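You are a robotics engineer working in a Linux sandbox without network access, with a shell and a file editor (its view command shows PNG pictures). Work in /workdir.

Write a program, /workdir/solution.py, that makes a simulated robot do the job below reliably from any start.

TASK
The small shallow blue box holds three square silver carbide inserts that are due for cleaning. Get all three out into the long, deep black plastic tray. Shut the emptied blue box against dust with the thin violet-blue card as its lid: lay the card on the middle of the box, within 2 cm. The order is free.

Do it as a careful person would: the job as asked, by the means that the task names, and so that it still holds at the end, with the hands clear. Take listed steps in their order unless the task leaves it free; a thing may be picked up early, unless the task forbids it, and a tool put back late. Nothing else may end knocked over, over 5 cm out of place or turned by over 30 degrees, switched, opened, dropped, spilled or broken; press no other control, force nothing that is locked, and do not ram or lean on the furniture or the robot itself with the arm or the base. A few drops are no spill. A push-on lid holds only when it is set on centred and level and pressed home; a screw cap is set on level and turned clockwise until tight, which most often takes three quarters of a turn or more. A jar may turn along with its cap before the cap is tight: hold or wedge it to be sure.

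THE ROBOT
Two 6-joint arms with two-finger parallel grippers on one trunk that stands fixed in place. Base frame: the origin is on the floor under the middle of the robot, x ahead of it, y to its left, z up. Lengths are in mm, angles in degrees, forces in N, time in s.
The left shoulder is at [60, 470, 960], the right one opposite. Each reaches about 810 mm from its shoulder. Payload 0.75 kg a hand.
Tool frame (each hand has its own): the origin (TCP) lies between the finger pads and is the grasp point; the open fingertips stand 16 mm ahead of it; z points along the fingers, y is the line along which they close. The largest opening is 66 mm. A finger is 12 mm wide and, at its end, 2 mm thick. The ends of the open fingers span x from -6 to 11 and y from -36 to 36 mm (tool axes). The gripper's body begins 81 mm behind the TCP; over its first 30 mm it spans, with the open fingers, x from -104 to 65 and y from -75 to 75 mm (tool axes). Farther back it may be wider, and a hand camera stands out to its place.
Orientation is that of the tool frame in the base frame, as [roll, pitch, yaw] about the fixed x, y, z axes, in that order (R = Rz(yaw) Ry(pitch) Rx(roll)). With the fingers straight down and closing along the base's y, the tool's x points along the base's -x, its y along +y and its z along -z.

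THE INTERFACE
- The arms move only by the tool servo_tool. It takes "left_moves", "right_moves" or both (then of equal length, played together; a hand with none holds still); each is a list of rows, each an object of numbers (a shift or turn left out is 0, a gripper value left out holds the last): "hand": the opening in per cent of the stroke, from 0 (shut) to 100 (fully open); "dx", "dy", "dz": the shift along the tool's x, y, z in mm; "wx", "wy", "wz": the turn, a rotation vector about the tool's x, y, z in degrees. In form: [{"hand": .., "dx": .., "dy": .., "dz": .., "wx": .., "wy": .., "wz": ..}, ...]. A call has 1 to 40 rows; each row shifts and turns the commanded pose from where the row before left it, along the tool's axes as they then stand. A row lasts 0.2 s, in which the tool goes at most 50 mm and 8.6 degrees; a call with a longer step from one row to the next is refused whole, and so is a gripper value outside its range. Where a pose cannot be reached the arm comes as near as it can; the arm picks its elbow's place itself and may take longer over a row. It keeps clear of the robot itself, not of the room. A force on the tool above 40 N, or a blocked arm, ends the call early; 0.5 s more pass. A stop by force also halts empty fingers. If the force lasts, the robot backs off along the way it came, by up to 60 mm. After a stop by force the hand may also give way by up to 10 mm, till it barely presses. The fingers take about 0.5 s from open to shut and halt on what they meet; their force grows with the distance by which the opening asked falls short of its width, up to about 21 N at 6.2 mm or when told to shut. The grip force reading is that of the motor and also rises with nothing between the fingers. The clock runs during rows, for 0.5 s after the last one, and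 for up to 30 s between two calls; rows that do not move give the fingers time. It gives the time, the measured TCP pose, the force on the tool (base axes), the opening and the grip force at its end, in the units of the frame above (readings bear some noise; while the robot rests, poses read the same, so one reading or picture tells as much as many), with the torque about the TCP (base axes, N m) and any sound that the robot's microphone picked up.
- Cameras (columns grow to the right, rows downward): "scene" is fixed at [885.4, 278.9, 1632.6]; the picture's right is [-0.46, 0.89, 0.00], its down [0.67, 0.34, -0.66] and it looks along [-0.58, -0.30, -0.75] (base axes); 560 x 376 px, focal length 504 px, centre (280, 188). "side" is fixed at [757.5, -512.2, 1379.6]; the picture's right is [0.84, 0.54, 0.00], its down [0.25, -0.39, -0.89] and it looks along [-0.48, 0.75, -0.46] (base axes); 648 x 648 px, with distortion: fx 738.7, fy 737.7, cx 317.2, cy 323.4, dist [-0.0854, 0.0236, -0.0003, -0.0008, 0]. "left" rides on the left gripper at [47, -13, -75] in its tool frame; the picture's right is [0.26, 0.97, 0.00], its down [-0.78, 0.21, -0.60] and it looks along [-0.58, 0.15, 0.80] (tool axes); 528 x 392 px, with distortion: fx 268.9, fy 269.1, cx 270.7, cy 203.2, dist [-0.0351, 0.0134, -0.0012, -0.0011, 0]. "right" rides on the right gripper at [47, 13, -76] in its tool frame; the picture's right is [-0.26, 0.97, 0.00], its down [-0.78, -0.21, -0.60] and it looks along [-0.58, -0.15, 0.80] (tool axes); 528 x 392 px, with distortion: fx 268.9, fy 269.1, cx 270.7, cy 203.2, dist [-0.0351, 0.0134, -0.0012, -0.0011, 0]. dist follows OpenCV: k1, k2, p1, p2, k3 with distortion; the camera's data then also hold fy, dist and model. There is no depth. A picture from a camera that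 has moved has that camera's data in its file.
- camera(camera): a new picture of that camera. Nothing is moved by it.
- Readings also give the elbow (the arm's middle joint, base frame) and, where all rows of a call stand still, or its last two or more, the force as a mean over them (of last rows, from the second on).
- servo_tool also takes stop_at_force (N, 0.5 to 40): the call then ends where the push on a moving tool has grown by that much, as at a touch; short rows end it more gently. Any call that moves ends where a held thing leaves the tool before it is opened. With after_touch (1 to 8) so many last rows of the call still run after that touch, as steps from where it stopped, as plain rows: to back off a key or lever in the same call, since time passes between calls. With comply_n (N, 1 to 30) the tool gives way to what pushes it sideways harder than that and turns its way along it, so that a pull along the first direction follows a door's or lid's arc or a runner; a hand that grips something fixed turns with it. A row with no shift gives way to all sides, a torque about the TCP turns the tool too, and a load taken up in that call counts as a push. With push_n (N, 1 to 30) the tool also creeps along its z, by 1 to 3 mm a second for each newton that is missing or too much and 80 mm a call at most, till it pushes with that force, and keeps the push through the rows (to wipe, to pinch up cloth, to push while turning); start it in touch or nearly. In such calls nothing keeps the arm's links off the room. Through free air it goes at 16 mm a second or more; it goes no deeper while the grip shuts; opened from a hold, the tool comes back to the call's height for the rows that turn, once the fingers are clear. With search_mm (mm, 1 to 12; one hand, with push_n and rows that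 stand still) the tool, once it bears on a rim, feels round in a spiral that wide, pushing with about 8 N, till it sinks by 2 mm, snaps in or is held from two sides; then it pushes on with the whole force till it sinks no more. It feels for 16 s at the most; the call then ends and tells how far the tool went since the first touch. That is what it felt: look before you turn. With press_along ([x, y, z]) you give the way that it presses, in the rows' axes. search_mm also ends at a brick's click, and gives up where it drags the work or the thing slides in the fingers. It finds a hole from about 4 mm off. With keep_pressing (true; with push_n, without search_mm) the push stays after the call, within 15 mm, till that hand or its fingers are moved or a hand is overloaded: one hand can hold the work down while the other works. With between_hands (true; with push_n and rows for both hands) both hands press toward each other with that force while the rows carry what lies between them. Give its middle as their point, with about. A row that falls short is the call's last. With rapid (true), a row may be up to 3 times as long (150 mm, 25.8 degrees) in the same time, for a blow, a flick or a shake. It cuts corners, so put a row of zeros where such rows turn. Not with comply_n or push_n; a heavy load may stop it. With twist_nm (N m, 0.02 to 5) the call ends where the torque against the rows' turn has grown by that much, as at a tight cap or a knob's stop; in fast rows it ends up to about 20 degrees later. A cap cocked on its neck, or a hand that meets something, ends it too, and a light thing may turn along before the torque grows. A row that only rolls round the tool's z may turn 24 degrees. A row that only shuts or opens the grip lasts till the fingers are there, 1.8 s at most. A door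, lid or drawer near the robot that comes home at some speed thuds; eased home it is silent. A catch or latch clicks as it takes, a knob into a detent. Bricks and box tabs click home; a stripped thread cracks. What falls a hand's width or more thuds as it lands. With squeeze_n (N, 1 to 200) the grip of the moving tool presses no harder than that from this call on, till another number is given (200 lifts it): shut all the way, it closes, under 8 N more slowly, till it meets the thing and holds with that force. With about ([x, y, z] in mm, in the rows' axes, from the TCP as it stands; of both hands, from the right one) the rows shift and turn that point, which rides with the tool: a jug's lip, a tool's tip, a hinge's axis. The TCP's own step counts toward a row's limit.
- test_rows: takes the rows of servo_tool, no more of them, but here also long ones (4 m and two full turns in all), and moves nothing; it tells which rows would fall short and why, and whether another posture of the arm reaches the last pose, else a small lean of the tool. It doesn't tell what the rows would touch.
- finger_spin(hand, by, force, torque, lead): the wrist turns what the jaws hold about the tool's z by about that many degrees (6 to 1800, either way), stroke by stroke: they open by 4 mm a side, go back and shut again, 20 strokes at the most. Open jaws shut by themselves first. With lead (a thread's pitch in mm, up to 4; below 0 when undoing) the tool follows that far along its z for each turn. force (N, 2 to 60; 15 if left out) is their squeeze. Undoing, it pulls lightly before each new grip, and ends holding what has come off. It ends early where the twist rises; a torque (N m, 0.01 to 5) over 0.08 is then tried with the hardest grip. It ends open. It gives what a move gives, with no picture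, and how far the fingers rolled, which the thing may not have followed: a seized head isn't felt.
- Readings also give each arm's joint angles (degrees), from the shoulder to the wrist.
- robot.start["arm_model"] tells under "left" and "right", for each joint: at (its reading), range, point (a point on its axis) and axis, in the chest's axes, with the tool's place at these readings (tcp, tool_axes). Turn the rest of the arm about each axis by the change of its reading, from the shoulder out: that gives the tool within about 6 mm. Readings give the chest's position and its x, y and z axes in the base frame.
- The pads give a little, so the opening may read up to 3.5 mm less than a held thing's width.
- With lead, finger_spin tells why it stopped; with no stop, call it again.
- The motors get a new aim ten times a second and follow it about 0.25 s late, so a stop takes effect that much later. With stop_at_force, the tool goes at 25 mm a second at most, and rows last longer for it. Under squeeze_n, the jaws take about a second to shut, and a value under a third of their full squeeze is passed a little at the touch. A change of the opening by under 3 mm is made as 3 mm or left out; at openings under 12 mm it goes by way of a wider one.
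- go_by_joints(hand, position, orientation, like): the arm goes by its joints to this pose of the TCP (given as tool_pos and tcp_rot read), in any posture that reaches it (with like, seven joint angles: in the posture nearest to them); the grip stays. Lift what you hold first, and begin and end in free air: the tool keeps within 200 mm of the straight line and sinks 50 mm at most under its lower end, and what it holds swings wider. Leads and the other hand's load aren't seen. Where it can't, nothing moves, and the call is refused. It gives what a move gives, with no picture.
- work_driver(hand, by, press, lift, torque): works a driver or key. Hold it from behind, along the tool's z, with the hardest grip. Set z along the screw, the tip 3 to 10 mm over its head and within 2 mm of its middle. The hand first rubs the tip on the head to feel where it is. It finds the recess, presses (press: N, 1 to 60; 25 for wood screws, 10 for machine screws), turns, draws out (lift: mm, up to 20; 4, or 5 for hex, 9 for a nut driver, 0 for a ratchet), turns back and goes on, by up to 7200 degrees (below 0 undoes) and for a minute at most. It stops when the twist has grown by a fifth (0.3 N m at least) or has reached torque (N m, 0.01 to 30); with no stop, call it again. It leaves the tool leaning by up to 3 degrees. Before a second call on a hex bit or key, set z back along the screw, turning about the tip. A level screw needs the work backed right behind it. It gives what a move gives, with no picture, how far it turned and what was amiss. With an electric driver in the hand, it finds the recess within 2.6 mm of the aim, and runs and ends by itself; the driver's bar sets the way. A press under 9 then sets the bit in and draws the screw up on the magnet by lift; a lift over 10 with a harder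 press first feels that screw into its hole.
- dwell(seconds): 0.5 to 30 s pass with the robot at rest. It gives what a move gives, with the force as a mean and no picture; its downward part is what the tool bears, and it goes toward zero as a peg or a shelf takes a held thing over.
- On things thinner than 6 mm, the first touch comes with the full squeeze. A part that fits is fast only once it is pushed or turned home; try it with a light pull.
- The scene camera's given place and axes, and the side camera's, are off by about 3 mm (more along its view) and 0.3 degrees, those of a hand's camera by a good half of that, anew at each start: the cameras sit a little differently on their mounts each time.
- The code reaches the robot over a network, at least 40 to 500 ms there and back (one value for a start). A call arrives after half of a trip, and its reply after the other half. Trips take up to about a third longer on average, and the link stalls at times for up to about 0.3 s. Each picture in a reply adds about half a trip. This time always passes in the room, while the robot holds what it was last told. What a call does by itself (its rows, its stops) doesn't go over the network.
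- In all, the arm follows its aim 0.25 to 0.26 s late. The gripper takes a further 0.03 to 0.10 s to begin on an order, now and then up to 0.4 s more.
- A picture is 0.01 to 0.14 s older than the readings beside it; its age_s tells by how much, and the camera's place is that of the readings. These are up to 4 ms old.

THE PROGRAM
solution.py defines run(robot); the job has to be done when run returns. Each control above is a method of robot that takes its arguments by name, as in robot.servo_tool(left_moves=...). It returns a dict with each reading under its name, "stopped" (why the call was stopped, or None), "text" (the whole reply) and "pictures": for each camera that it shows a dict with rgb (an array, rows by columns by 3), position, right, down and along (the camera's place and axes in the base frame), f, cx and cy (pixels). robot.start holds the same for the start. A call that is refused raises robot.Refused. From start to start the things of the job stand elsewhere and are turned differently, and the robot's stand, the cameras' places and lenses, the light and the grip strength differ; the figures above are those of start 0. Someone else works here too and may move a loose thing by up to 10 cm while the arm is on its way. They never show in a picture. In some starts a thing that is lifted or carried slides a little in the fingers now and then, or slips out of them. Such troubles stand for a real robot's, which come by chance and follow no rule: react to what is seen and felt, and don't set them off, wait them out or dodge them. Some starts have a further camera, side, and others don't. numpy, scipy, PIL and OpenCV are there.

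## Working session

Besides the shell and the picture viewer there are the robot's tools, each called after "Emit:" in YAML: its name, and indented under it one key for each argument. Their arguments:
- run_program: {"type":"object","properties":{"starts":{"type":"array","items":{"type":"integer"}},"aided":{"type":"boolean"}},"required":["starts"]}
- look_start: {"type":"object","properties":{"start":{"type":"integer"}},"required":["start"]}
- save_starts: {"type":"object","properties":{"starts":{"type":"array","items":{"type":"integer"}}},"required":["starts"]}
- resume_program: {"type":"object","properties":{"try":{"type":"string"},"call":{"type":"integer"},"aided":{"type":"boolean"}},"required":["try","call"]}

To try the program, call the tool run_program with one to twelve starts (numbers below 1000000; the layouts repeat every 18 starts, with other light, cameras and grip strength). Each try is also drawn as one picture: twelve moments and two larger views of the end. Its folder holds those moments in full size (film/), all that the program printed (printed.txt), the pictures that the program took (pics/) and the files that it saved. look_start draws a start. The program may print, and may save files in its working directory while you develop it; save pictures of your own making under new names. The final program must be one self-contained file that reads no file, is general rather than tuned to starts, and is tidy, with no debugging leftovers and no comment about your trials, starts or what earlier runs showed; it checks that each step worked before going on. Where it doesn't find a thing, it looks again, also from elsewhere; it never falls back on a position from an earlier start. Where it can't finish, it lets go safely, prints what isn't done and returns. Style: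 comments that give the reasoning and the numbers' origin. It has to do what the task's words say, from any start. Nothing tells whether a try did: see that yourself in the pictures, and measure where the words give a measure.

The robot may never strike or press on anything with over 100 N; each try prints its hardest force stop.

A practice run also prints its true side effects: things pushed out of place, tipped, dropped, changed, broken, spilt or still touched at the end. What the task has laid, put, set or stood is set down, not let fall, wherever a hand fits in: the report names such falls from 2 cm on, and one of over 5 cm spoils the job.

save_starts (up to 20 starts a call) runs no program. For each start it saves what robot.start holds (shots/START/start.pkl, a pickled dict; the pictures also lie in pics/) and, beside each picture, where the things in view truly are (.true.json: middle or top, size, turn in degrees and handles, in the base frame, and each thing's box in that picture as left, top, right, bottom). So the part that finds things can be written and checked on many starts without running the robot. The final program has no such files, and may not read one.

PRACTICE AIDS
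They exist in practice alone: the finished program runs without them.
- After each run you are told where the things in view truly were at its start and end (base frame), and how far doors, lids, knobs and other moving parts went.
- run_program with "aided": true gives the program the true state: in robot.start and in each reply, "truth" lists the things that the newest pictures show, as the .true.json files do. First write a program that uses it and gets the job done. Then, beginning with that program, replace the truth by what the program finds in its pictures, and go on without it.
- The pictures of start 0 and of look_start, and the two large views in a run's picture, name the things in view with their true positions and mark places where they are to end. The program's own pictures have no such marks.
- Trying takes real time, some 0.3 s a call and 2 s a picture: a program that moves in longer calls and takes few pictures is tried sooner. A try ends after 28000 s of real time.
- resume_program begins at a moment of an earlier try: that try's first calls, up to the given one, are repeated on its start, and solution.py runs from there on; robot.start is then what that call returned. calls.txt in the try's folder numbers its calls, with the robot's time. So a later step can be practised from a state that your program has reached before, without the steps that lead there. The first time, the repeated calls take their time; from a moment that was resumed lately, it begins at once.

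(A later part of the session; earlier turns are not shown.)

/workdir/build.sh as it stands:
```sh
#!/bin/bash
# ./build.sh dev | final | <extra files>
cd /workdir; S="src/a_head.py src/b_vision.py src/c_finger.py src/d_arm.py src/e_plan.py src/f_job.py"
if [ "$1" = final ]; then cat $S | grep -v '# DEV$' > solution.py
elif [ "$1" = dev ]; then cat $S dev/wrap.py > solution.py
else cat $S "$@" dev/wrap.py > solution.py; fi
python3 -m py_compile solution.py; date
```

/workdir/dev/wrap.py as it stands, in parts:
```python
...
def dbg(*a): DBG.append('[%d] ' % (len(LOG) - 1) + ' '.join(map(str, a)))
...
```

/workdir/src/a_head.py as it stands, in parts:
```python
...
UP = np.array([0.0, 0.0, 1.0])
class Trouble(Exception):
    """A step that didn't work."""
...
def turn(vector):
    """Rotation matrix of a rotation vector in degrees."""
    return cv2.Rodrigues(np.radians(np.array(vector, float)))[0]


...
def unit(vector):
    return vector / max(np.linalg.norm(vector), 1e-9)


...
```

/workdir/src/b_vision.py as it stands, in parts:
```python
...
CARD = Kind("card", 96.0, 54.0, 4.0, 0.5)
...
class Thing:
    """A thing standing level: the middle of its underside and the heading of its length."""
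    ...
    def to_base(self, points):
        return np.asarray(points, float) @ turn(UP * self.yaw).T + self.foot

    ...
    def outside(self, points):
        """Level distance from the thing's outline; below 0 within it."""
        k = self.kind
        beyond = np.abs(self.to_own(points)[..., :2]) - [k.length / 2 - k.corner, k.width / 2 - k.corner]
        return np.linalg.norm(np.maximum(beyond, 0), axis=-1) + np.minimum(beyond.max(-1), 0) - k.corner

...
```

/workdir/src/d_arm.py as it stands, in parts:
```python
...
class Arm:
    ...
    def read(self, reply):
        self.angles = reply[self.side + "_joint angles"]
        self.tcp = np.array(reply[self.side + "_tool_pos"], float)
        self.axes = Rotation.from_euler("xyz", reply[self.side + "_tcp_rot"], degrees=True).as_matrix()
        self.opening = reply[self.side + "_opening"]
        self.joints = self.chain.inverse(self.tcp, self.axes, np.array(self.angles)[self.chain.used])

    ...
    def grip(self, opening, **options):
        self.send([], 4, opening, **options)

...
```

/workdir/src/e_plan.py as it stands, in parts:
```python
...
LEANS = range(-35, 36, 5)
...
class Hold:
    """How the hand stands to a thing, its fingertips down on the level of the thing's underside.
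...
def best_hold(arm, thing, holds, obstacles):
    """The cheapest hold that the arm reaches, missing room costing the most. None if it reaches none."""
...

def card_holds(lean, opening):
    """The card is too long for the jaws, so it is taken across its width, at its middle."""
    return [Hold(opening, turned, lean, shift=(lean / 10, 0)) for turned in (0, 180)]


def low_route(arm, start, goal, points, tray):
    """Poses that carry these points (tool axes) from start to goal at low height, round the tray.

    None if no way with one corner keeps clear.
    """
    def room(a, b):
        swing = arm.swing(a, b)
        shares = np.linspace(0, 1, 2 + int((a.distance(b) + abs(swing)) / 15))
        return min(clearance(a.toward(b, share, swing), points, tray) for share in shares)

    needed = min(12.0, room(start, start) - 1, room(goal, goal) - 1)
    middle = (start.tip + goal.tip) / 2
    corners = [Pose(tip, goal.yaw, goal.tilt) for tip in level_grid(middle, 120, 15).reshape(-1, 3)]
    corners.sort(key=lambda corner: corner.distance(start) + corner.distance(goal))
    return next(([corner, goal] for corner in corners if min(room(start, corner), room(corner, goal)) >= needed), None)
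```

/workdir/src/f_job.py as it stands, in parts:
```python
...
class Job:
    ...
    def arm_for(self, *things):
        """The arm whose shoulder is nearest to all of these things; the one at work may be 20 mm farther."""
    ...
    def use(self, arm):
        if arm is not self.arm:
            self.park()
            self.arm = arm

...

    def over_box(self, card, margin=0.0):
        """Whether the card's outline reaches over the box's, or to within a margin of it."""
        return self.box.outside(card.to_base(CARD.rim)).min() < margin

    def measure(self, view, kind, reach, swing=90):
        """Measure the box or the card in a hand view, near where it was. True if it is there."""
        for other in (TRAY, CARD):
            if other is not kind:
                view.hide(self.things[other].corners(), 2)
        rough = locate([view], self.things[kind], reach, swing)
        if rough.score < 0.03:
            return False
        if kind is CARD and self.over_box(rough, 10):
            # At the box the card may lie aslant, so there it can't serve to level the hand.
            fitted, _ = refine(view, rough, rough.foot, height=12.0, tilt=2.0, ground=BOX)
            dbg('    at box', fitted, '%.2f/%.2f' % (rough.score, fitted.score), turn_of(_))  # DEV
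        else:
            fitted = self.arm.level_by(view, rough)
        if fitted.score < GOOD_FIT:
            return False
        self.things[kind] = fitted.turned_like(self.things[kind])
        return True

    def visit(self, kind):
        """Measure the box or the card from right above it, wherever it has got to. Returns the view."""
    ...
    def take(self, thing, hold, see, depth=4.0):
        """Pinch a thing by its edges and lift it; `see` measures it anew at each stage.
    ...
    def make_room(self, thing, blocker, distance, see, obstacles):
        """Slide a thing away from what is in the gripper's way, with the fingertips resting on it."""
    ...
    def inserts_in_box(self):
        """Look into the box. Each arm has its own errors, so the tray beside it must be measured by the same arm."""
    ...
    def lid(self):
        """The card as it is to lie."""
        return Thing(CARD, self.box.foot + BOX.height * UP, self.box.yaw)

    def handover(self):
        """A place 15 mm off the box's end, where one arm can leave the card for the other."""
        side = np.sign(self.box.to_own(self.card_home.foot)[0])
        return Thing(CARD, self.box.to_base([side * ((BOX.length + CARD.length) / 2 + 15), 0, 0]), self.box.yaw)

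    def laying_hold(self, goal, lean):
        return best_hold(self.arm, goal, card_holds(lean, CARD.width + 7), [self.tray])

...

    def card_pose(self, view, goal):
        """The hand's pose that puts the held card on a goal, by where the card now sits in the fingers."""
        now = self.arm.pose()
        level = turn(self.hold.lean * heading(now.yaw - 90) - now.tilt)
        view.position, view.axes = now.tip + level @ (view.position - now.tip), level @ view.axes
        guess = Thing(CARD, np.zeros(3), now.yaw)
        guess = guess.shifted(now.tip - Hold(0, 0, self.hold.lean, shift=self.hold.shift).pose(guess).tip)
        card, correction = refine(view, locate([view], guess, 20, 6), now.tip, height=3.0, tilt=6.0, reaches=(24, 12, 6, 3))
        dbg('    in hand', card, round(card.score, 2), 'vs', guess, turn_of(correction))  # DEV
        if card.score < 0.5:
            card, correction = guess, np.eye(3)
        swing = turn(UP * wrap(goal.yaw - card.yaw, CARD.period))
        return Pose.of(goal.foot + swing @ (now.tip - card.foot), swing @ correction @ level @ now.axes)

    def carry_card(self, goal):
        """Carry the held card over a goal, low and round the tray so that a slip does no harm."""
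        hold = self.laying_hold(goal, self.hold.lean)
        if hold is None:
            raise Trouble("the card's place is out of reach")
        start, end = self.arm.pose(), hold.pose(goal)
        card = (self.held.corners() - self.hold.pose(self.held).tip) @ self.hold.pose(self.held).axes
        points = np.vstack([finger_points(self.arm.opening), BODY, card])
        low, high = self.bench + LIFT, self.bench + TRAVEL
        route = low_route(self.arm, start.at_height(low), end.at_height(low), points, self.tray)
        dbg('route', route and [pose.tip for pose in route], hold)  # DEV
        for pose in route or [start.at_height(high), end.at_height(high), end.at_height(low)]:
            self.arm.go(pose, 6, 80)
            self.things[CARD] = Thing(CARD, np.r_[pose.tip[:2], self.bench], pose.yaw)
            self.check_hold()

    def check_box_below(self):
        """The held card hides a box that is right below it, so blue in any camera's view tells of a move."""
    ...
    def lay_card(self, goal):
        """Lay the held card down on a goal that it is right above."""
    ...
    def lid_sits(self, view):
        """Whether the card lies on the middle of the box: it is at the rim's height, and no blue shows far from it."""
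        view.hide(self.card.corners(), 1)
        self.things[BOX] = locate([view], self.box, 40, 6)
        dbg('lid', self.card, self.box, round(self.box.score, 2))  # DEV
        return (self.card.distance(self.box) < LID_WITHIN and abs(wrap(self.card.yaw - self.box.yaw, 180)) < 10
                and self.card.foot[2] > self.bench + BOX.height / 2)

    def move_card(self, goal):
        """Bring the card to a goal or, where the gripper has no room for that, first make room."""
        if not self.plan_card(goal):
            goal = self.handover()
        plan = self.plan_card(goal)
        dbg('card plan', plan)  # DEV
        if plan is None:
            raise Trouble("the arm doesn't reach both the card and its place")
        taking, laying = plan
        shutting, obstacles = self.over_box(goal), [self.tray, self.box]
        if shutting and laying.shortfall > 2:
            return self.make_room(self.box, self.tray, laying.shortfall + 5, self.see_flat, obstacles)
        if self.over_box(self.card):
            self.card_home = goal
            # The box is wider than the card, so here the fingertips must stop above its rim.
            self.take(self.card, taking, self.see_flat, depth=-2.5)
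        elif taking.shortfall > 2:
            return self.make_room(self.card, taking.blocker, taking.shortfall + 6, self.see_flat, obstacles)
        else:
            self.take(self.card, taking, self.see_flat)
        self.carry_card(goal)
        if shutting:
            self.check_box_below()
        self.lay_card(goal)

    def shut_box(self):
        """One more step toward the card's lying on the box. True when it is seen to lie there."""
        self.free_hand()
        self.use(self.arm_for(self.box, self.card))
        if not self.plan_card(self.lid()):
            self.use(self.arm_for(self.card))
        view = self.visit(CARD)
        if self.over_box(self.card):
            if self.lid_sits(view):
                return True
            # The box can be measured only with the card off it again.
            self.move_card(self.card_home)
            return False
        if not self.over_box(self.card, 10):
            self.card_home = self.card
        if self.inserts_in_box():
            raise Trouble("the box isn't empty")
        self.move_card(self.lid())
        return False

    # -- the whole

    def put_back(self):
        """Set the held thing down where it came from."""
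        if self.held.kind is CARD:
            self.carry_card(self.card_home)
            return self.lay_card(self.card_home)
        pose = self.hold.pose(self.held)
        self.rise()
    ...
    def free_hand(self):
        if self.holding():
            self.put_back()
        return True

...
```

```bash
cd /workdir && ls runs | tail -20; grep -n -A40 'take card' runs/012_start7/dbg.txt | cut -c1-190 | tail -130
```

```text
010_start15
010_start16
010_start2
010_start6
010_start7
010_start9
011_start0
011_start11
011_start12
011_start14
011_start16
011_start17
011_start4
011_start8
012_start1
012_start16
012_start3
012_start7
012_start8
012_start9
696:[406] take card at (366.4, 156.5, 879.4), turned -87.8 hold(op 64 turn 0 lean 20 roll 0 shift [2. 0.] up 0 cost 1.4 short 0.0 None)
697-[410]     fit card at (371.7, 155.9, 883.4), turned -86.6 0.90/1.00 [ 2.7 -2.5  0. ]
698-[410]   hover 30 err [-4.5  0.5 28.1]
699-[413]     fit card at (371.5, 155.8, 883.3), turned -86.5 0.94/1.00 [ 2.8 -2.2 -0. ]
700-[413]   hover 30 err [-1.   0.6 28.7]
701-[418]     fit card at (371.8, 156.3, 883.5), turned -86.3 0.93/1.00 [ 2.7 -2.  -0. ]
702-[418]   hover 7 err [-1.2 -0.9  6.4]
703-[419]       lower z-floor 4.5 [371.6 153.3] lag 1.04 0.87
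704-[420]       lower z-floor 1.8 [371.2 153.6] lag 1.13 0.79
705-[421]       lower z-floor 1.7 [371.3 153.7] lag 1.05 1.02
706-[422]     fit card at (372.0, 156.3, 883.6), turned -86.3 0.94/1.00 [ 2.7 -2.  -0. ]
707-[422]   down: off [ 0.5  0.9 -1.6] tilt [0.  0.5 0. ]
708-[423]   grip 53.3
709-[424] route [array([351.4,  57.8, 912. ]), array([331.1, -69.6, 912. ])] hold(op 61 turn 0 lean 20 roll 0 shift [2. 0.] up 0 cost 1.4 short 0.0 None)
710-[426]    STOPPED 426 stopped in row 10 (left hand): the held thing left the tool; the commanded pose is now the measured one
711-[427] Trying again: a move didn't finish: stopped in row 10 (left hand): the held thing left the tool; the commanded pose is now the measured one
712-[434]     at box card at (322.6, -39.2, 897.5), turned -92.9 0.29/0.95 [1.6 0.  0. ]
713-[436]     at box card at (320.8, -36.4, 899.8), turned -92.6 0.92/0.93 [ 4.1 -1.4  0. ]
714-[436] lid card at (320.8, -36.4, 899.8), turned -92.6 box at (319.0, -67.6, 881.0), turned -92.5 0.13
715-[436] card plan (hold(op 64 turn 0 lean 10 roll 0 shift [1. 0.] up 0 cost 0.6 short 0.0 None), hold(op 61 turn 0 lean 10 roll 0 shift [1. 0.] up 0 cost 0.5 short 0.0 None))
716:[436] take card at (320.8, -36.4, 899.8), turned -92.6 hold(op 64 turn 0 lean 10 roll 0 shift [1. 0.] up 0 cost 0.6 short 0.0 None)
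717-[439]     at box card at (322.7, -38.0, 899.9), turned -92.4 0.92/0.91 [ 1.2 -1.9  0. ]
718-[439]   hover 30 err [-1.6  1.4 28.2]
719-[442]     at box card at (323.5, -38.0, 899.8), turned -92.2 0.90/0.91 [ 0.8 -1.6  0. ]
720-[442]   hover 7 err [-0.9  0.5  6.2]
721-[443]       lower z-floor 2.0 [322.7 -38.3] lag 0.20 -0.18
722-[444]     at box card at (323.5, -38.2, 899.6), turned -92.2 0.91/0.94 [ 0.6 -1.6  0. ]
723-[444]   down: off [-0.9  0.8 -2.2] tilt [0.7 0.4 0. ]
724-[445]   grip 59.4
725-[445] Trying again: the card isn't in the fingers
726-[451]     at box card at (326.2, -42.3, 895.8), turned -99.2 0.83/0.79 [-0.7  0.9  0. ]
727-[451] lid card at (326.2, -42.3, 895.8), turned -99.2 box at (321.0, -71.6, 881.0), turned -98.5 0.07
728-[451] card plan None
729-[451] Trying again: the arm doesn't reach both the card and its place
730-[453]     at box card at (326.6, -42.4, 896.3), turned -99.4 0.92/0.85 [-1.4  0.7  0. ]
731-[453] lid card at (326.6, -42.4, 896.3), turned -99.4 box at (321.0, -71.6, 881.0), turned -98.5 0.08
732-[453] card plan None
733-[453] Trying again: the arm doesn't reach both the card and its place
734-[455]     at box card at (326.3, -42.1, 896.3), turned -99.4 0.91/0.91 [-1.5  0.8  0. ]
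735-[455] lid card at (326.3, -42.1, 896.3), turned -99.4 box at (321.0, -71.6, 881.0), turned -98.5 0.08
736-[455] card plan None
737-[455] Trying again: the arm doesn't reach both the card and its place
738-[457]     at box card at (326.4, -42.2, 895.3), turned -99.7 0.91/0.80 [-0.7  0.6  0. ]
739-[457] lid card at (326.4, -42.2, 895.3), turned -99.7 box at (321.0, -71.6, 881.0), turned -100.0 0.09
740-[457] card plan None
741-[457] Trying again: the arm doesn't reach both the card and its place
742-[459]     at box card at (326.6, -42.3, 896.0), turned -99.3 0.93/0.83 [-0.8  0.9  0. ]
743-[459] lid card at (326.6, -42.3, 896.0), turned -99.3 box at (321.0, -71.6, 881.0), turned -100.0 0.1
744-[459] card plan None
745-[459] Trying again: the arm doesn't reach both the card and its place
746-[461]     at box card at (326.4, -42.3, 896.1), turned -99.1 0.92/0.84 [-1.1  1.   0. ]
747-[461] lid card at (326.4, -42.3, 896.1), turned -99.1 box at (321.0, -71.6, 881.0), turned -100.0 0.09
748-[461] card plan None
749-[461] Trying again: the arm doesn't reach both the card and its place
750-[463]     at box card at (326.5, -42.1, 896.1), turned -99.6 0.91/0.81 [-1.5  0.6  0. ]
751-[463] lid card at (326.5, -42.1, 896.1), turned -99.6 box at (321.0, -71.6, 881.0), turned -98.5 0.08
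752-[463] card plan None
753-[463] Trying again: the arm doesn't reach both the card and its place
754-[465]     at box card at (326.3, -41.9, 895.7), turned -99.5 0.92/0.76 [-0.5  0.8  0. ]
755-[465] lid card at (326.3, -41.9, 895.7), turned -99.5 box at (321.0, -71.6, 881.0), turned -98.5 0.08
756-[465] card plan None
```

```bash
cd /workdir && cat dev/pic.py; python3 dev/pic.py runs/012_start7 436 439 444 451; grep -n -i 'card' runs/012_start7/*.txt | grep -v -E 'dbg.txt|printed' | head
```

```text
# pic.py run idx idx ... : montage of the pictures at these log indices
import sys,pickle,cv2,numpy as np
sys.path.insert(0,'/workdir/dev'); from mont import mont
log=pickle.load(open(sys.argv[1]+'/log.pkl','rb')); ims=[]
for a in sys.argv[2:]:
    i=int(a); n,c,r=log[i]
    while n!='camera': i+=1; n,c,r=log[i]
    im=np.ascontiguousarray(r['pictures'][c]['rgb'][...,::-1]); cv2.putText(im,'%d %s'%(i,c),(5,18),0,0.55,(0,255,255),1); ims.append(im)
mont(ims,'/tmp/m.png',min(3,len(ims)),(392,528))
```

View /tmp/m.png

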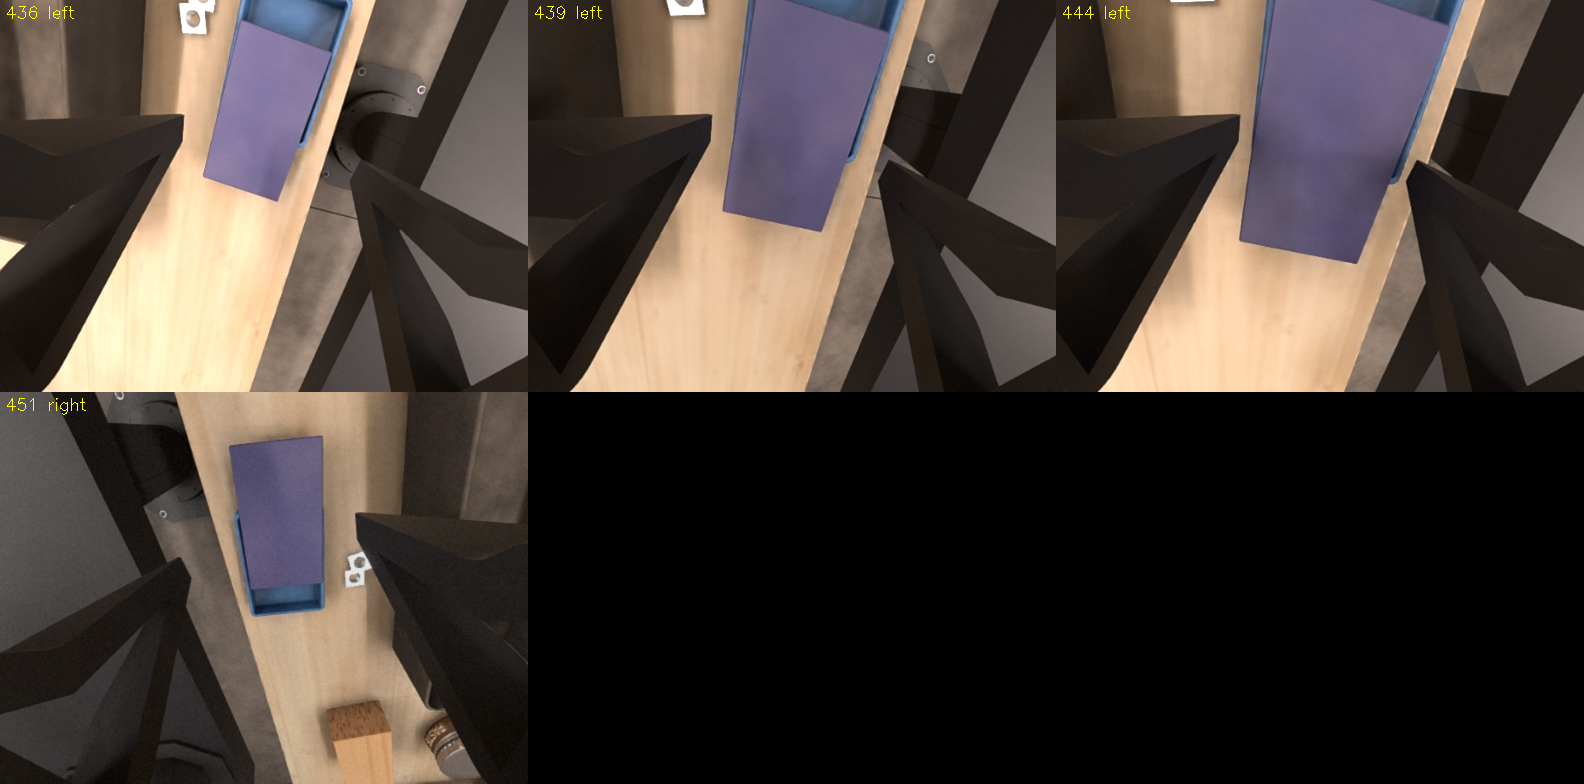

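```bash
cd /workdir && for f in runs/01[012]_*/dbg.txt; do awk -v f=$f '/take card/{t=1; h=$0} /take insert/{t=0} t&&/down: off/{d=$0} t&&/grip /{sub(/.*hold\(/,"",h); print f, substr(h,1,30), d, $0; t=0}' $f; done | cut -c6-170
```

```text
011_start0/dbg.txt op 64 turn 0 lean 15 roll 0 sh [149]   down: off [-0.3 -0.8 -1.4] tilt [0.1 0.8 0. ] [150]   grip 53.5
011_start11/dbg.txt op 64 turn 0 lean 15 roll 0 sh [175]   down: off [-0.5  0.9 -1.5] tilt [0.1 0.5 0. ] [176]   grip 53.5
011_start11/dbg.txt op 64 turn 0 lean 5 roll 0 shi [196]   down: off [ 1.5 -0.1 -2.4] tilt [0.2 0.1 0. ] [197]   grip 53.5
011_start11/dbg.txt op 64 turn 0 lean 0 roll 0 shi [220]   down: off [-2.   0.5  1.2] tilt [ 0.8  0.4 -0. ] [221]   grip 53.5
011_start11/dbg.txt op 64 turn 0 lean 20 roll 0 sh [266]   down: off [-2.3 -1.2 -0.6] tilt [-1.1 -1.6  0. ] [267]   grip 60.2
011_start11/dbg.txt op 64 turn 0 lean 20 roll 0 sh [322]   down: off [ 0.4  2.1 -1.1] tilt [-1.  -1.4  0. ] [323]   grip 53.5
011_start12/dbg.txt op 64 turn 0 lean 30 roll 0 sh [124]   down: off [ 0.5  0.1 -1.8] tilt [-0.3  0.2  0. ] [125]   grip 53.6
011_start14/dbg.txt op 64 turn 0 lean 0 roll 0 shi [129]   down: off [-0.   1.9 -0.9] tilt [ 0.6  0.7 -0. ] [130]   grip 53.6
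011_start16/dbg.txt op 64 turn 0 lean 30 roll 0 sh [245]   down: off [-1.2 -0.5 -2.5] tilt [-0.4  0.8  0. ] [246]   grip 53.4
011_start17/dbg.txt op 64 turn 0 lean 15 roll 0 sh [186]   down: off [-0.4  0.  -1.3] tilt [0.2 0.5 0. ] [187]   grip 53.7
011_start4/dbg.txt op 64 turn 0 lean 0 roll 0 shi [132]   down: off [-0.9  1.5 -0.9] tilt [ 0.6  0.6 -0. ] [133]   grip 53.5
011_start8/dbg.txt op 64 turn 0 lean 10 roll 0 sh [159]   down: off [-0.1  2.  -1.4] tilt [0.3 0.3 0. ] [160]   grip 53.7
012_start1/dbg.txt op 64 turn 0 lean 0 roll 0 shi [292]   down: off [ 0.  1. -1.] tilt [ 0.2  1.5 -0. ] [293]   grip 53.4
012_start16/dbg.txt op 64 turn 0 lean 30 roll 0 sh [194]   down: off [-0.1  0.4 -2.4] tilt [-0.3  0.7  0. ] [195]   grip 53.5
012_start3/dbg.txt op 64 turn 0 lean 20 roll 0 sh [488]   down: off [ 0.9 -0.2 -1.5] tilt [-0.2  0.1  0. ] [489]   grip 53.5
012_start7/dbg.txt op 64 turn 0 lean 20 roll 0 sh [422]   down: off [ 0.5  0.9 -1.6] tilt [0.  0.5 0. ] [423]   grip 53.3
012_start7/dbg.txt op 64 turn 0 lean 10 roll 0 sh [444]   down: off [-0.9  0.8 -2.2] tilt [0.7 0.4 0. ] [445]   grip 59.4
012_start8/dbg.txt op 64 turn 0 lean 10 roll 0 sh [339]   down: off [-0.1  2.4 -1.8] tilt [-0.  -0.3  0. ] [340]   grip 53.7
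012_start9/dbg.txt op 64 turn 0 lean 5 roll 0 shi [460]   down: off [-0.5  1.7 -1. ] tilt [-0.1  0.   0. ] [461]   grip 53.5
```

```bash
cd /workdir && python3 - <<'EOF'
import re
p='src/e_plan.py'; s=open(p).read()
old=s[s.index('def card_holds'):s.index('def low_route')]
new='''def card_holds(lean, along):
    """The card is too long for the jaws, so it is taken across its width, at best at its middle."""
    return [Hold(64, turned, lean, shift=(along + lean / 10, 0), cost=0.002 * along ** 2) for turned in (0, 180)]


'''
s=s.replace(old,new); open(p,'w').write(s)
p='src/f_job.py'; s=open(p).read()
old=s[s.index('    def laying_hold'):s.index('    def card_pose')]
new='''    def laying_hold(self, goal, taking):
        """The hold for laying the card on a goal; it keeps the lean, so that the card arrives level."""
        holds = [Hold(CARD.width + 7, turned, taking.lean, shift=taking.shift) for turned in (0, 180)]
        return best_hold(self.arm, goal, holds, [self.tray])

    def plan_card(self, goal):
        """Holds for taking the card and for laying it on a goal; None if the arm doesn't reach both."""
        # On the box, the fingers have the most room at an end of the card that stands out over it.
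        alongs = range(-40, 41, 10) if self.over_box(self.card) else (0,)
        takings = (best_hold(self.arm, self.card, card_holds(lean, along), [self.tray, self.box])
                   for lean, along in product(LEANS, alongs))
        plans = [(taking, self.laying_hold(goal, taking)) for taking in takings if taking]
        return min(filter(all, plans), key=lambda plan: plan[0].cost + plan[1].cost, default=None)

'''
s=s.replace(old,new)
s=s.replace("hold = self.laying_hold(goal, self.hold.lean)","hold = self.laying_hold(goal, self.hold)")
old=s[s.index('    def move_card'):s.index('    # -- the whole')]
new='''    def move_card(self, goal):
        """Bring the card to a goal or, where the gripper has no room for that, first make room."""
        plan = self.plan_card(goal)
        if plan is None:
            goal = self.handover()
            plan = self.plan_card(goal)
        dbg('card plan', plan)  # DEV
        if plan is None:
            raise Trouble("the arm doesn't reach both the card and its place")
        taking, laying = plan
        shutting, obstacles = self.over_box(goal), [self.tray, self.box]
        if shutting and laying.shortfall > 2:
            return self.make_room(self.box, self.tray, laying.shortfall + 5, self.see_flat, obstacles)
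        if self.over_box(self.card):
            self.card_home = goal
            # The box is wider than the card, so fingertips that come down at its walls must stop above the rim.
            self.take(self.card, taking, self.see_flat, depth=-3.5 if taking.shortfall > 1 else 2.0)
        elif taking.shortfall > 2:
            return self.make_room(self.card, taking.blocker, taking.shortfall + 6, self.see_flat, obstacles)
        else:
            self.take(self.card, taking, self.see_flat)
        self.carry_card(goal)
        if shutting:
            self.check_box_below()
        self.lay_card(goal)

    def shut_box(self):
        """One more step toward the card's lying on the box. True when it is seen to lie there."""
        self.free_hand()
        self.use(self.arm_for(self.box, self.card))
        if not self.plan_card(self.lid()):
            self.use(self.arm_for(self.card))
        view = self.visit(CARD)
        if not self.over_box(self.card):
            if self.gap_to_box(self.card) > 10:
                self.card_home = self.card
            if self.inserts_in_box():
                raise Trouble("the box isn't empty")
            self.move_card(self.lid())
        elif self.lid_sits(view):
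            return True
        elif self.box.outside(self.card.foot) > 0:
            # With its middle beyond the walls it leans on the box, and aslant it is safer slid off than lifted.
            self.make_room(self.card, self.box, 12 - self.gap_to_box(self.card), self.see_flat, [self.tray])
        else:
            # The box can be measured only with the card off it again.
            self.move_card(self.card_home)
        return False

'''
s=s.replace(old,new)
old=s[s.index('    def over_box'):s.index('    def measure(self')]
new='''    def gap_to_box(self, card):
        """Level distance from the card's outline to the box's; below 0, how far it reaches over it."""
        return self.box.outside(card.to_base(CARD.rim)).min()

    def over_box(self, card):
        return self.gap_to_box(card) < 0

'''
s=s.replace(old,new)
s=s.replace("self.over_box(rough, 10)","self.gap_to_box(rough) < 10")
open(p,'w').write(s)
EOF
grep -n 'over_box' src/*.py
cat > dev/injcard.py <<'EOF'


# ---- practice only: let the held card fall near the box
_carry = Job.carry_card
COUNT = [0]
def _carry2(self, goal):
    if self.over_box(goal) and COUNT[0] < 3:
        COUNT[0] += 1
        rng = np.random.default_rng(int(self.arm.tcp[0] * 100) + SEED)
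        way = unit((self.card.foot - goal.foot) * [1, 1, 0])
        off = turn(UP * rng.uniform(-20, 20)) @ way * rng.uniform(12, 75)
        _carry(self, Thing(CARD, goal.foot + off, goal.yaw + rng.uniform(-15, 15)))
        dbg('INJECT', off)
        self.arm.grip(66); self.arm.grip(0)
        raise Trouble('injected')
    return _carry(self, goal)
Job.carry_card = _carry2
SEED = 0
EOF
./build.sh dev/inject.py dev/injcard.py
```

```text
src/f_job.py:129:    def over_box(self, card):
src/f_job.py:443:        alongs = range(-40, 41, 10) if self.over_box(self.card) else (0,)
src/f_job.py:518:        shutting, obstacles = self.over_box(goal), [self.tray, self.box]
src/f_job.py:521:        if self.over_box(self.card):
src/f_job.py:541:        if not self.over_box(self.card):
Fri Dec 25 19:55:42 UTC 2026
```

Emit:
run_program:
  starts: [1,7,9,16,0,2]

```text
start 1: the program ran to its end; ended at 586 s after 397 calls; force stops 0; side effects: none; picture: runs/013_start1/film.png
truly, at the start (base frame, mm): carbide insert middle [340.0, 6.0, 885.0], turned -90.0 degrees; green wet grinder trough middle [460.0, 30.0, 914.0], turned 0.0 degrees; carbide insert middle [345.0, 45.0, 885.0], turned -90.0 degrees; carbide insert middle [340.0, 30.0, 885.0], turned -90.0 degrees; diamond hone card middle [415.0, 254.0, 882.0], turned -90.0 degrees; insert tray middle [340.0, 30.0, 888.0], turned -90.0 degrees; beech blank middle [374.0, -230.0, 900.0], turned -85.0 degrees; wax tin lid middle [504.0, -250.0, 916.0], turned -90.0 degrees; wax tin middle [504.0, -250.0, 899.0], turned -90.0 degrees; polishing block middle [584.0, 140.0, 896.0], turned -5.0 degrees; sanding block middle [584.0, -150.0, 895.0], turned -5.0 degrees; walnut panel middle [609.0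, 10.0, 889.0], turned -90.0 degrees; worn carbide insert middle [579.0, 470.0, 954.0], turned -108.0 degrees; star wrench middle [690.0, 260.0, 889.0], turned -90.0 degrees; helical cutterhead middle [579.0, 480.0, 923.0], turned -90.0 degrees
truly, at the end (base frame, mm): carbide insert middle [467.0, 50.0, 885.0], turned 179.0 degrees; green wet grinder trough middle [459.0, 29.0, 914.0], turned -1.0 degrees; carbide insert middle [463.0, 11.0, 885.0], turned -180.0 degrees; carbide insert middle [459.0, 104.0, 885.0], turned -1.0 degrees; diamond hone card middle [328.0, 37.0, 898.0], turned -92.0 degrees; insert tray middle [326.0, 35.0, 888.0], turned -91.0 degrees; beech blank middle [374.0, -230.0, 900.0], turned -85.0 degrees; wax tin lid middle [504.0, -250.0, 916.0], turned -90.0 degrees; wax tin middle [504.0, -250.0, 899.0], turned -90.0 degrees; worn carbide insert middle [579.0, 470.0, 954.0], turned -108.0 degrees; wooden mallet middle [494.0, -410.0, 910.0], turned 2.0 degrees; helical cutterhead middle [579.0, 480.0, 923.0], turned -90.0 degrees; cutterhead cradle middle [579.0, 470.0, 903.0], turned -90.0 degrees
[24] Trying again: the insert isn't in the fingers
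[45] Trying again: the insert isn't in the fingers
[67] Trying again: the insert isn't in the fingers
[94]    SOUND 94 ['heard: thud']
[94] Trying again: the insert isn't in the fingers
[241] Trying again: injected
[278] Trying again: injected
[356] Trying again: injected
[397] The inserts lie in the tray and the card lies on the box.

start 7: the program ran to its end; ended at 1265 s after 754 calls; force stops 0; side effects: none; picture: runs/013_start7/film.png
truly, at the start (base frame, mm): carbide insert middle [340.0, -94.0, 885.0], turned -90.0 degrees; green wet grinder trough middle [460.0, -70.0, 914.0], turned 0.0 degrees; carbide insert middle [345.0, -55.0, 885.0], turned -90.0 degrees; carbide insert middle [340.0, -70.0, 885.0], turned -90.0 degrees; diamond hone card middle [369.0, 154.0, 882.0], turned -90.0 degrees; insert tray middle [340.0, -70.0, 888.0], turned -90.0 degrees; beech blank middle [374.0, -330.0, 900.0], turned -85.0 degrees; polishing block middle [584.0, 40.0, 896.0], turned -5.0 degrees; wax tin lid middle [504.0, -350.0, 916.0], turned -90.0 degrees; wax tin middle [504.0, -350.0, 899.0], turned -90.0 degrees; sanding block middle [584.0, -250.0, 895.0], turned -5.0 degrees; walnut panel middle [609.0, -90.0, 889.0], turned -90.0 degrees; worn carbide insert middle [579.0, 370.0, 954.0], turned -108.0 degrees; star wrench middle [690.0, 160.0, 889.0], turned -90.0 degrees
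truly, at the end (base frame, mm): carbide insert middle [390.0, -111.0, 881.0], turned -91.0 degrees; green wet grinder trough middle [468.0, -69.0, 914.0], turned -1.0 degrees; carbide insert middle [481.0, -151.0, 885.0], turned 55.0 degrees; carbide insert middle [394.0, -85.0, 881.0], turned -112.0 degrees; diamond hone card middle [319.0, -33.0, 898.0], turned -96.0 degrees; insert tray middle [312.0, -65.0, 888.0], turned -103.0 degrees; beech blank middle [374.0, -330.0, 900.0], turned -85.0 degrees; wax tin lid middle [504.0, -350.0, 916.0], turned -90.0 degrees; wax tin middle [504.0, -350.0, 899.0], turned -90.0 degrees; worn carbide insert middle [579.0, 370.0, 954.0], turned -108.0 degrees; helical cutterhead middle [579.0, 380.0, 923.0], turned -90.0 degrees; cutterhead cradle middle [579.0, 370.0, 903.0], turned -90.0 degrees; wooden mallet middle [494.0, -510.0, 910.0], turned 2.0 degrees; sanding block middle [584.0, -250.0, 895.0], turned -5.0 degrees; beeswax puck middle [614.0, -370.0, 891.0], turned -90.0 degrees
[28] Trying again: the insert isn't in the fingers
[48] Trying again: the insert isn't in the fingers
[68] Trying again: a move didn't finish: stopped in row 7 (right hand): the held thing left the tool; the commanded
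[94] Trying again: the insert isn't in the fingers
[122]    SOUND 122 ['heard: thud']
[122] Trying again: the insert isn't in the fingers
[168] Trying again: the insert is no longer under the hand
[184] Trying again: the insert is no longer under the hand
[213] Trying again: a move didn't finish: stopped in row 18 (right hand): the held thing left the tool; the commande
[250] Trying again: a move didn't finish: stopped in row 4 (right hand): the held thing left the tool; the commanded
[301] Trying again: the insert is no longer under the hand
[321] Trying again: the insert is no longer under the hand
[347] Trying again: the insert is no longer under the hand
[387] Trying again: the insert is no longer under the hand
[403] Trying again: the insert is no longer under the hand
[419] Trying again: the insert is no longer under the hand
[435] Trying again: the insert is no longer under the hand
[451] Trying again: the insert is no longer under the hand
[484] Trying again: injected
[539] Trying again: the card isn't in the fingers
[557] Trying again: the card isn't in the fingers
[575] Trying again: the card isn't in the fingers
[602] Trying again: injected
[615] Trying again: the card isn't in the fingers
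[628] Trying again: the card isn't in the fingers
[644] Trying again: the card isn't in the fingers
[657] Trying again: the card isn't in the fingers
[673] Trying again: the card isn't in the fingers
[734] Trying again: injected
[750] Trying again: the card isn't in the fingers
[754] Not done: only 1 of the 3 inserts were seen in the tray
[754] Not done: the box isn't seen to be shut with the card

start 9: the program ran to its end; ended at 828 s after 564 calls; force stops 0; side effects: none; picture: runs/013_start9/film.png
truly, at the start (base frame, mm): carbide insert middle [390.0, 6.0, 885.0], turned -90.0 degrees; green wet grinder trough middle [510.0, 30.0, 914.0], turned 0.0 degrees; carbide insert middle [395.0, 45.0, 885.0], turned -90.0 degrees; carbide insert middle [390.0, 30.0, 885.0], turned -90.0 degrees; diamond hone card middle [481.0, 255.0, 882.0], turned -90.0 degrees; insert tray middle [390.0, 30.0, 888.0], turned -90.0 degrees; beech blank middle [424.0, -230.0, 900.0], turned -85.0 degrees; wax tin lid middle [554.0, -250.0, 916.0], turned -90.0 degrees; wax tin middle [554.0, -250.0, 899.0], turned -90.0 degrees; sanding block middle [634.0, -150.0, 895.0], turned -5.0 degrees; polishing block middle [634.0, 140.0, 896.0], turned -5.0 degrees
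truly, at the end (base frame, mm): carbide insert middle [482.0, 29.0, 885.0], turned -137.0 degrees; green wet grinder trough middle [505.0, 30.0, 914.0], turned 0.0 degrees; carbide insert middle [509.0, 60.0, 885.0], turned -87.0 degrees; carbide insert middle [520.0, 90.0, 885.0], turned -87.0 degrees; diamond hone card middle [390.0, 19.0, 898.0], turned 87.0 degrees; insert tray middle [388.0, 17.0, 888.0], turned -93.0 degrees; beech blank middle [424.0, -230.0, 900.0], turned -85.0 degrees; wax tin lid middle [554.0, -250.0, 916.0], turned -90.0 degrees; wax tin middle [554.0, -250.0, 899.0], turned -90.0 degrees; wooden mallet middle [544.0, -410.0, 910.0], turned 2.0 degrees; helical cutterhead middle [629.0, 480.0, 923.0], turned -90.0 degrees
[24] Trying again: the insert isn't in the fingers
[76] Trying again: the insert isn't in the fingers
[105] Trying again: the insert isn't in the fingers
[180] Trying again: a move didn't finish: stopped in row 3 (left hand): the held thing left the tool; the commanded 
[219] Trying again: a move didn't finish: stopped in row 4 (left hand): the held thing left the tool; the commanded 
[248] Trying again: the insert isn't in the fingers
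[280] Trying again: a move didn't finish: stopped in row 4 (left hand): the held thing left the tool; the commanded 
[309]    SOUND 309 ['heard: thud']
[310] Trying again: a move didn't finish: stopped in row 20 (left hand): the held thing left the tool; the commanded
[331] Trying again: the card isn't in the fingers
[353] Trying again: injected
[430] Trying again: injected
[481] Trying again: injected
[564] The inserts lie in the tray and the card lies on the box.

start 16: the program ran to its end; ended at 607 s after 405 calls; force stops 0; side effects: green grinder trough was pushed out of place; picture: runs/013_start16/film.png
truly, at the start (base frame, mm): carbide insert middle [440.0, -44.0, 885.0], turned -90.0 degrees; green wet grinder trough middle [560.0, -20.0, 914.0], turned 0.0 degrees; carbide insert middle [445.0, -5.0, 885.0], turned -90.0 degrees; carbide insert middle [440.0, -20.0, 885.0], turned -90.0 degrees; diamond hone card middle [553.0, 179.0, 882.0], turned -90.0 degrees; insert tray middle [440.0, -20.0, 888.0], turned -90.0 degrees; beech blank middle [474.0, -280.0, 900.0], turned -85.0 degrees; wax tin lid middle [604.0, -300.0, 916.0], turned -90.0 degrees
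truly, at the end (base frame, mm): green wet grinder trough middle [570.0, -129.0, 914.0], turned 12.0 degrees; carbide insert middle [487.0, -48.0, 881.0], turned -58.0 degrees; diamond hone card middle [465.0, 61.0, 882.0], turned -67.0 degrees; insert tray middle [425.0, -24.0, 888.0], turned -74.0 degrees; beech blank middle [474.0, -280.0, 900.0], turned -85.0 degrees; wax tin lid middle [604.0, -300.0, 916.0], turned -90.0 degrees; wax tin middle [604.0, -300.0, 899.0], turned -90.0 degrees
[27] Trying again: the insert isn't in the fingers
[53] Trying again: the insert isn't in the fingers
[75] Trying again: the insert isn't in the fingers
[98]    SOUND 98 ['heard: thud']
[98] Trying again: the insert isn't in the fingers
[211] Trying again: injected
[220] Trying again: the card is no longer under the hand
[276] Trying again: the card isn't in the fingers
[284] Trying again: the card is no longer under the hand
[405] Not done: only 2 of the 3 inserts were seen in the tray
[405] Not done: the box isn't seen to be shut with the card

start 0: the program ran to its end; ended at 540 s after 356 calls; force stops 0; side effects: green grinder trough was pushed out of place; picture: runs/013_start0/film.png
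truly, at the start (base frame, mm): carbide insert middle [440.0, 6.0, 885.0], turned -90.0 degrees; green wet grinder trough middle [560.0, 30.0, 914.0], turned 0.0 degrees; carbide insert middle [445.0, 45.0, 885.0], turned -90.0 degrees; carbide insert middle [440.0, 30.0, 885.0], turned -90.0 degrees; diamond hone card middle [528.0, 228.0, 882.0], turned -90.0 degrees; insert tray middle [440.0, 30.0, 888.0], turned -90.0 degrees; beech blank middle [474.0, -230.0, 900.0], turned -85.0 degrees; wax tin lid middle [604.0, -250.0, 916.0], turned -90.0 degrees; wax tin middle [604.0, -250.0, 899.0], turned -90.0 degrees
truly, at the end (base frame, mm): carbide insert middle [477.0, 4.0, 881.0], turned -76.0 degrees; green wet grinder trough middle [558.0, -67.0, 914.0], turned 14.0 degrees; carbide insert middle [559.0, -11.0, 885.0], turned -74.0 degrees; carbide insert middle [542.0, -47.0, 885.0], turned 72.0 degrees; diamond hone card middle [482.0, 97.0, 882.0], turned -74.0 degrees; insert tray middle [417.0, 31.0, 888.0], turned -90.0 degrees; beech blank middle [474.0, -230.0, 900.0], turned -85.0 degrees; wax tin lid middle [604.0, -250.0, 916.0], turned -90.0 degrees
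[26] Trying again: the insert isn't in the fingers
[47] Trying again: the insert isn't in the fingers
[104] Trying again: the insert isn't in the fingers
[132] Trying again: a move didn't finish: stopped in row 3 (left hand): the held thing left the tool; the commanded 
[164] Trying again: a move didn't finish: stopped in row 12 (left hand): the held thing left the tool; the commanded
[245] Trying again: injected
[305] Trying again: injected
[327] Trying again: no room for the fingers at the card
[331] Trying again: no room for the fingers at the card
[335] Trying again: no room for the fingers at the card
[339] Trying again: no room for the fingers at the card
[343] Trying again: no room for the fingers at the card
[347] Trying again: no room for the fingers at the card
[351] Trying again: no room for the fingers at the card
[355] Trying again: no room for the fingers at the card
[356] Not done: only 2 of the 3 inserts were seen in the tray
[356] Not done: the box isn't seen to be shut with the card

start 2: the program ran to its end; ended at 361 s after 252 calls; force stops 0; side effects: none; picture: runs/013_start2/film.png
truly, at the start (base frame, mm): carbide insert middle [290.0, -144.0, 885.0], turned -90.0 degrees; green wet grinder trough middle [410.0, -120.0, 914.0], turned 0.0 degrees; carbide insert middle [295.0, -105.0, 885.0], turned -90.0 degrees; carbide insert middle [290.0, -120.0, 885.0], turned -90.0 degrees; diamond hone card middle [249.0, -2.0, 882.0], turned -90.0 degrees; insert tray middle [290.0, -120.0, 888.0], turned -90.0 degrees; beech blank middle [324.0, -380.0, 900.0], turned -85.0 degrees; wax tin lid middle [454.0, -400.0, 916.0], turned -90.0 degrees; worn carbide insert middle [529.0, 320.0, 954.0], turned -108.0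 degrees; insert screw middle [529.0, 320.0, 951.0], turned -90.0 degrees; wax tin middle [454.0, -400.0, 899.0], turned -90.0 degrees; helical cutterhead middle [529.0, 330.0, 923.0], turned -90.0 degrees; sanding block middle [534.0, -300.0, 895.0], turned -5.0 degrees; waterstone middle [524.0, 610.0, 898.0], turned -90.0 degrees; cutterhead cradle middle [529.0, 320.0, 903.0], turned -90.0 degrees; walnut panel middle [559.0, -140.0, 889.0], turned -90.0 degrees
truly, at the end (base frame, mm): carbide insert middle [417.0, -138.0, 885.0], turned 180.0 degrees; green wet grinder trough middle [413.0, -120.0, 914.0], turned 0.0 degrees; carbide insert middle [413.0, -108.0, 885.0], turned 179.0 degrees; carbide insert middle [415.0, -67.0, 885.0], turned 179.0 degrees; diamond hone card middle [273.0, -112.0, 898.0], turned -87.0 degrees; insert tray middle [274.0, -131.0, 888.0], turned -88.0 degrees; beech blank middle [324.0, -380.0, 900.0], turned -85.0 degrees; wax tin lid middle [454.0, -400.0, 916.0], turned -90.0 degrees; wax tin middle [454.0, -400.0, 899.0], turned -90.0 degrees; worn carbide insert middle [529.0, 320.0, 954.0], turned -108.0 degrees; insert screw middle [529.0, 320.0, 951.0], turned -90.0 degrees; helical cutterhead middle [529.0, 330.0, 923.0], turned -90.0 degrees; cutterhead cradle middle [529.0, 320.0, 903.0], turned -90.0 degrees; sanding block middle [534.0, -300.0, 895.0], turned -5.0 degrees; wooden mallet middle [444.0, -560.0, 910.0], turned 2.0 degrees; beeswax puck middle [564.0, -420.0, 891.0], turned -90.0 degrees
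[25] Trying again: the insert isn't in the fingers
[46]    SOUND 46 ['heard: thud']
[46] Trying again: the insert isn't in the fingers
[62] Trying again: the insert isn't in the fingers
[203] Trying again: injected
[217] Trying again: the card isn't in the fingers
[232] Trying again: the card isn't in the fingers
[246] Trying again: the card isn't in the fingers
[252] The inserts lie in the tray and the card lies on the box.
```

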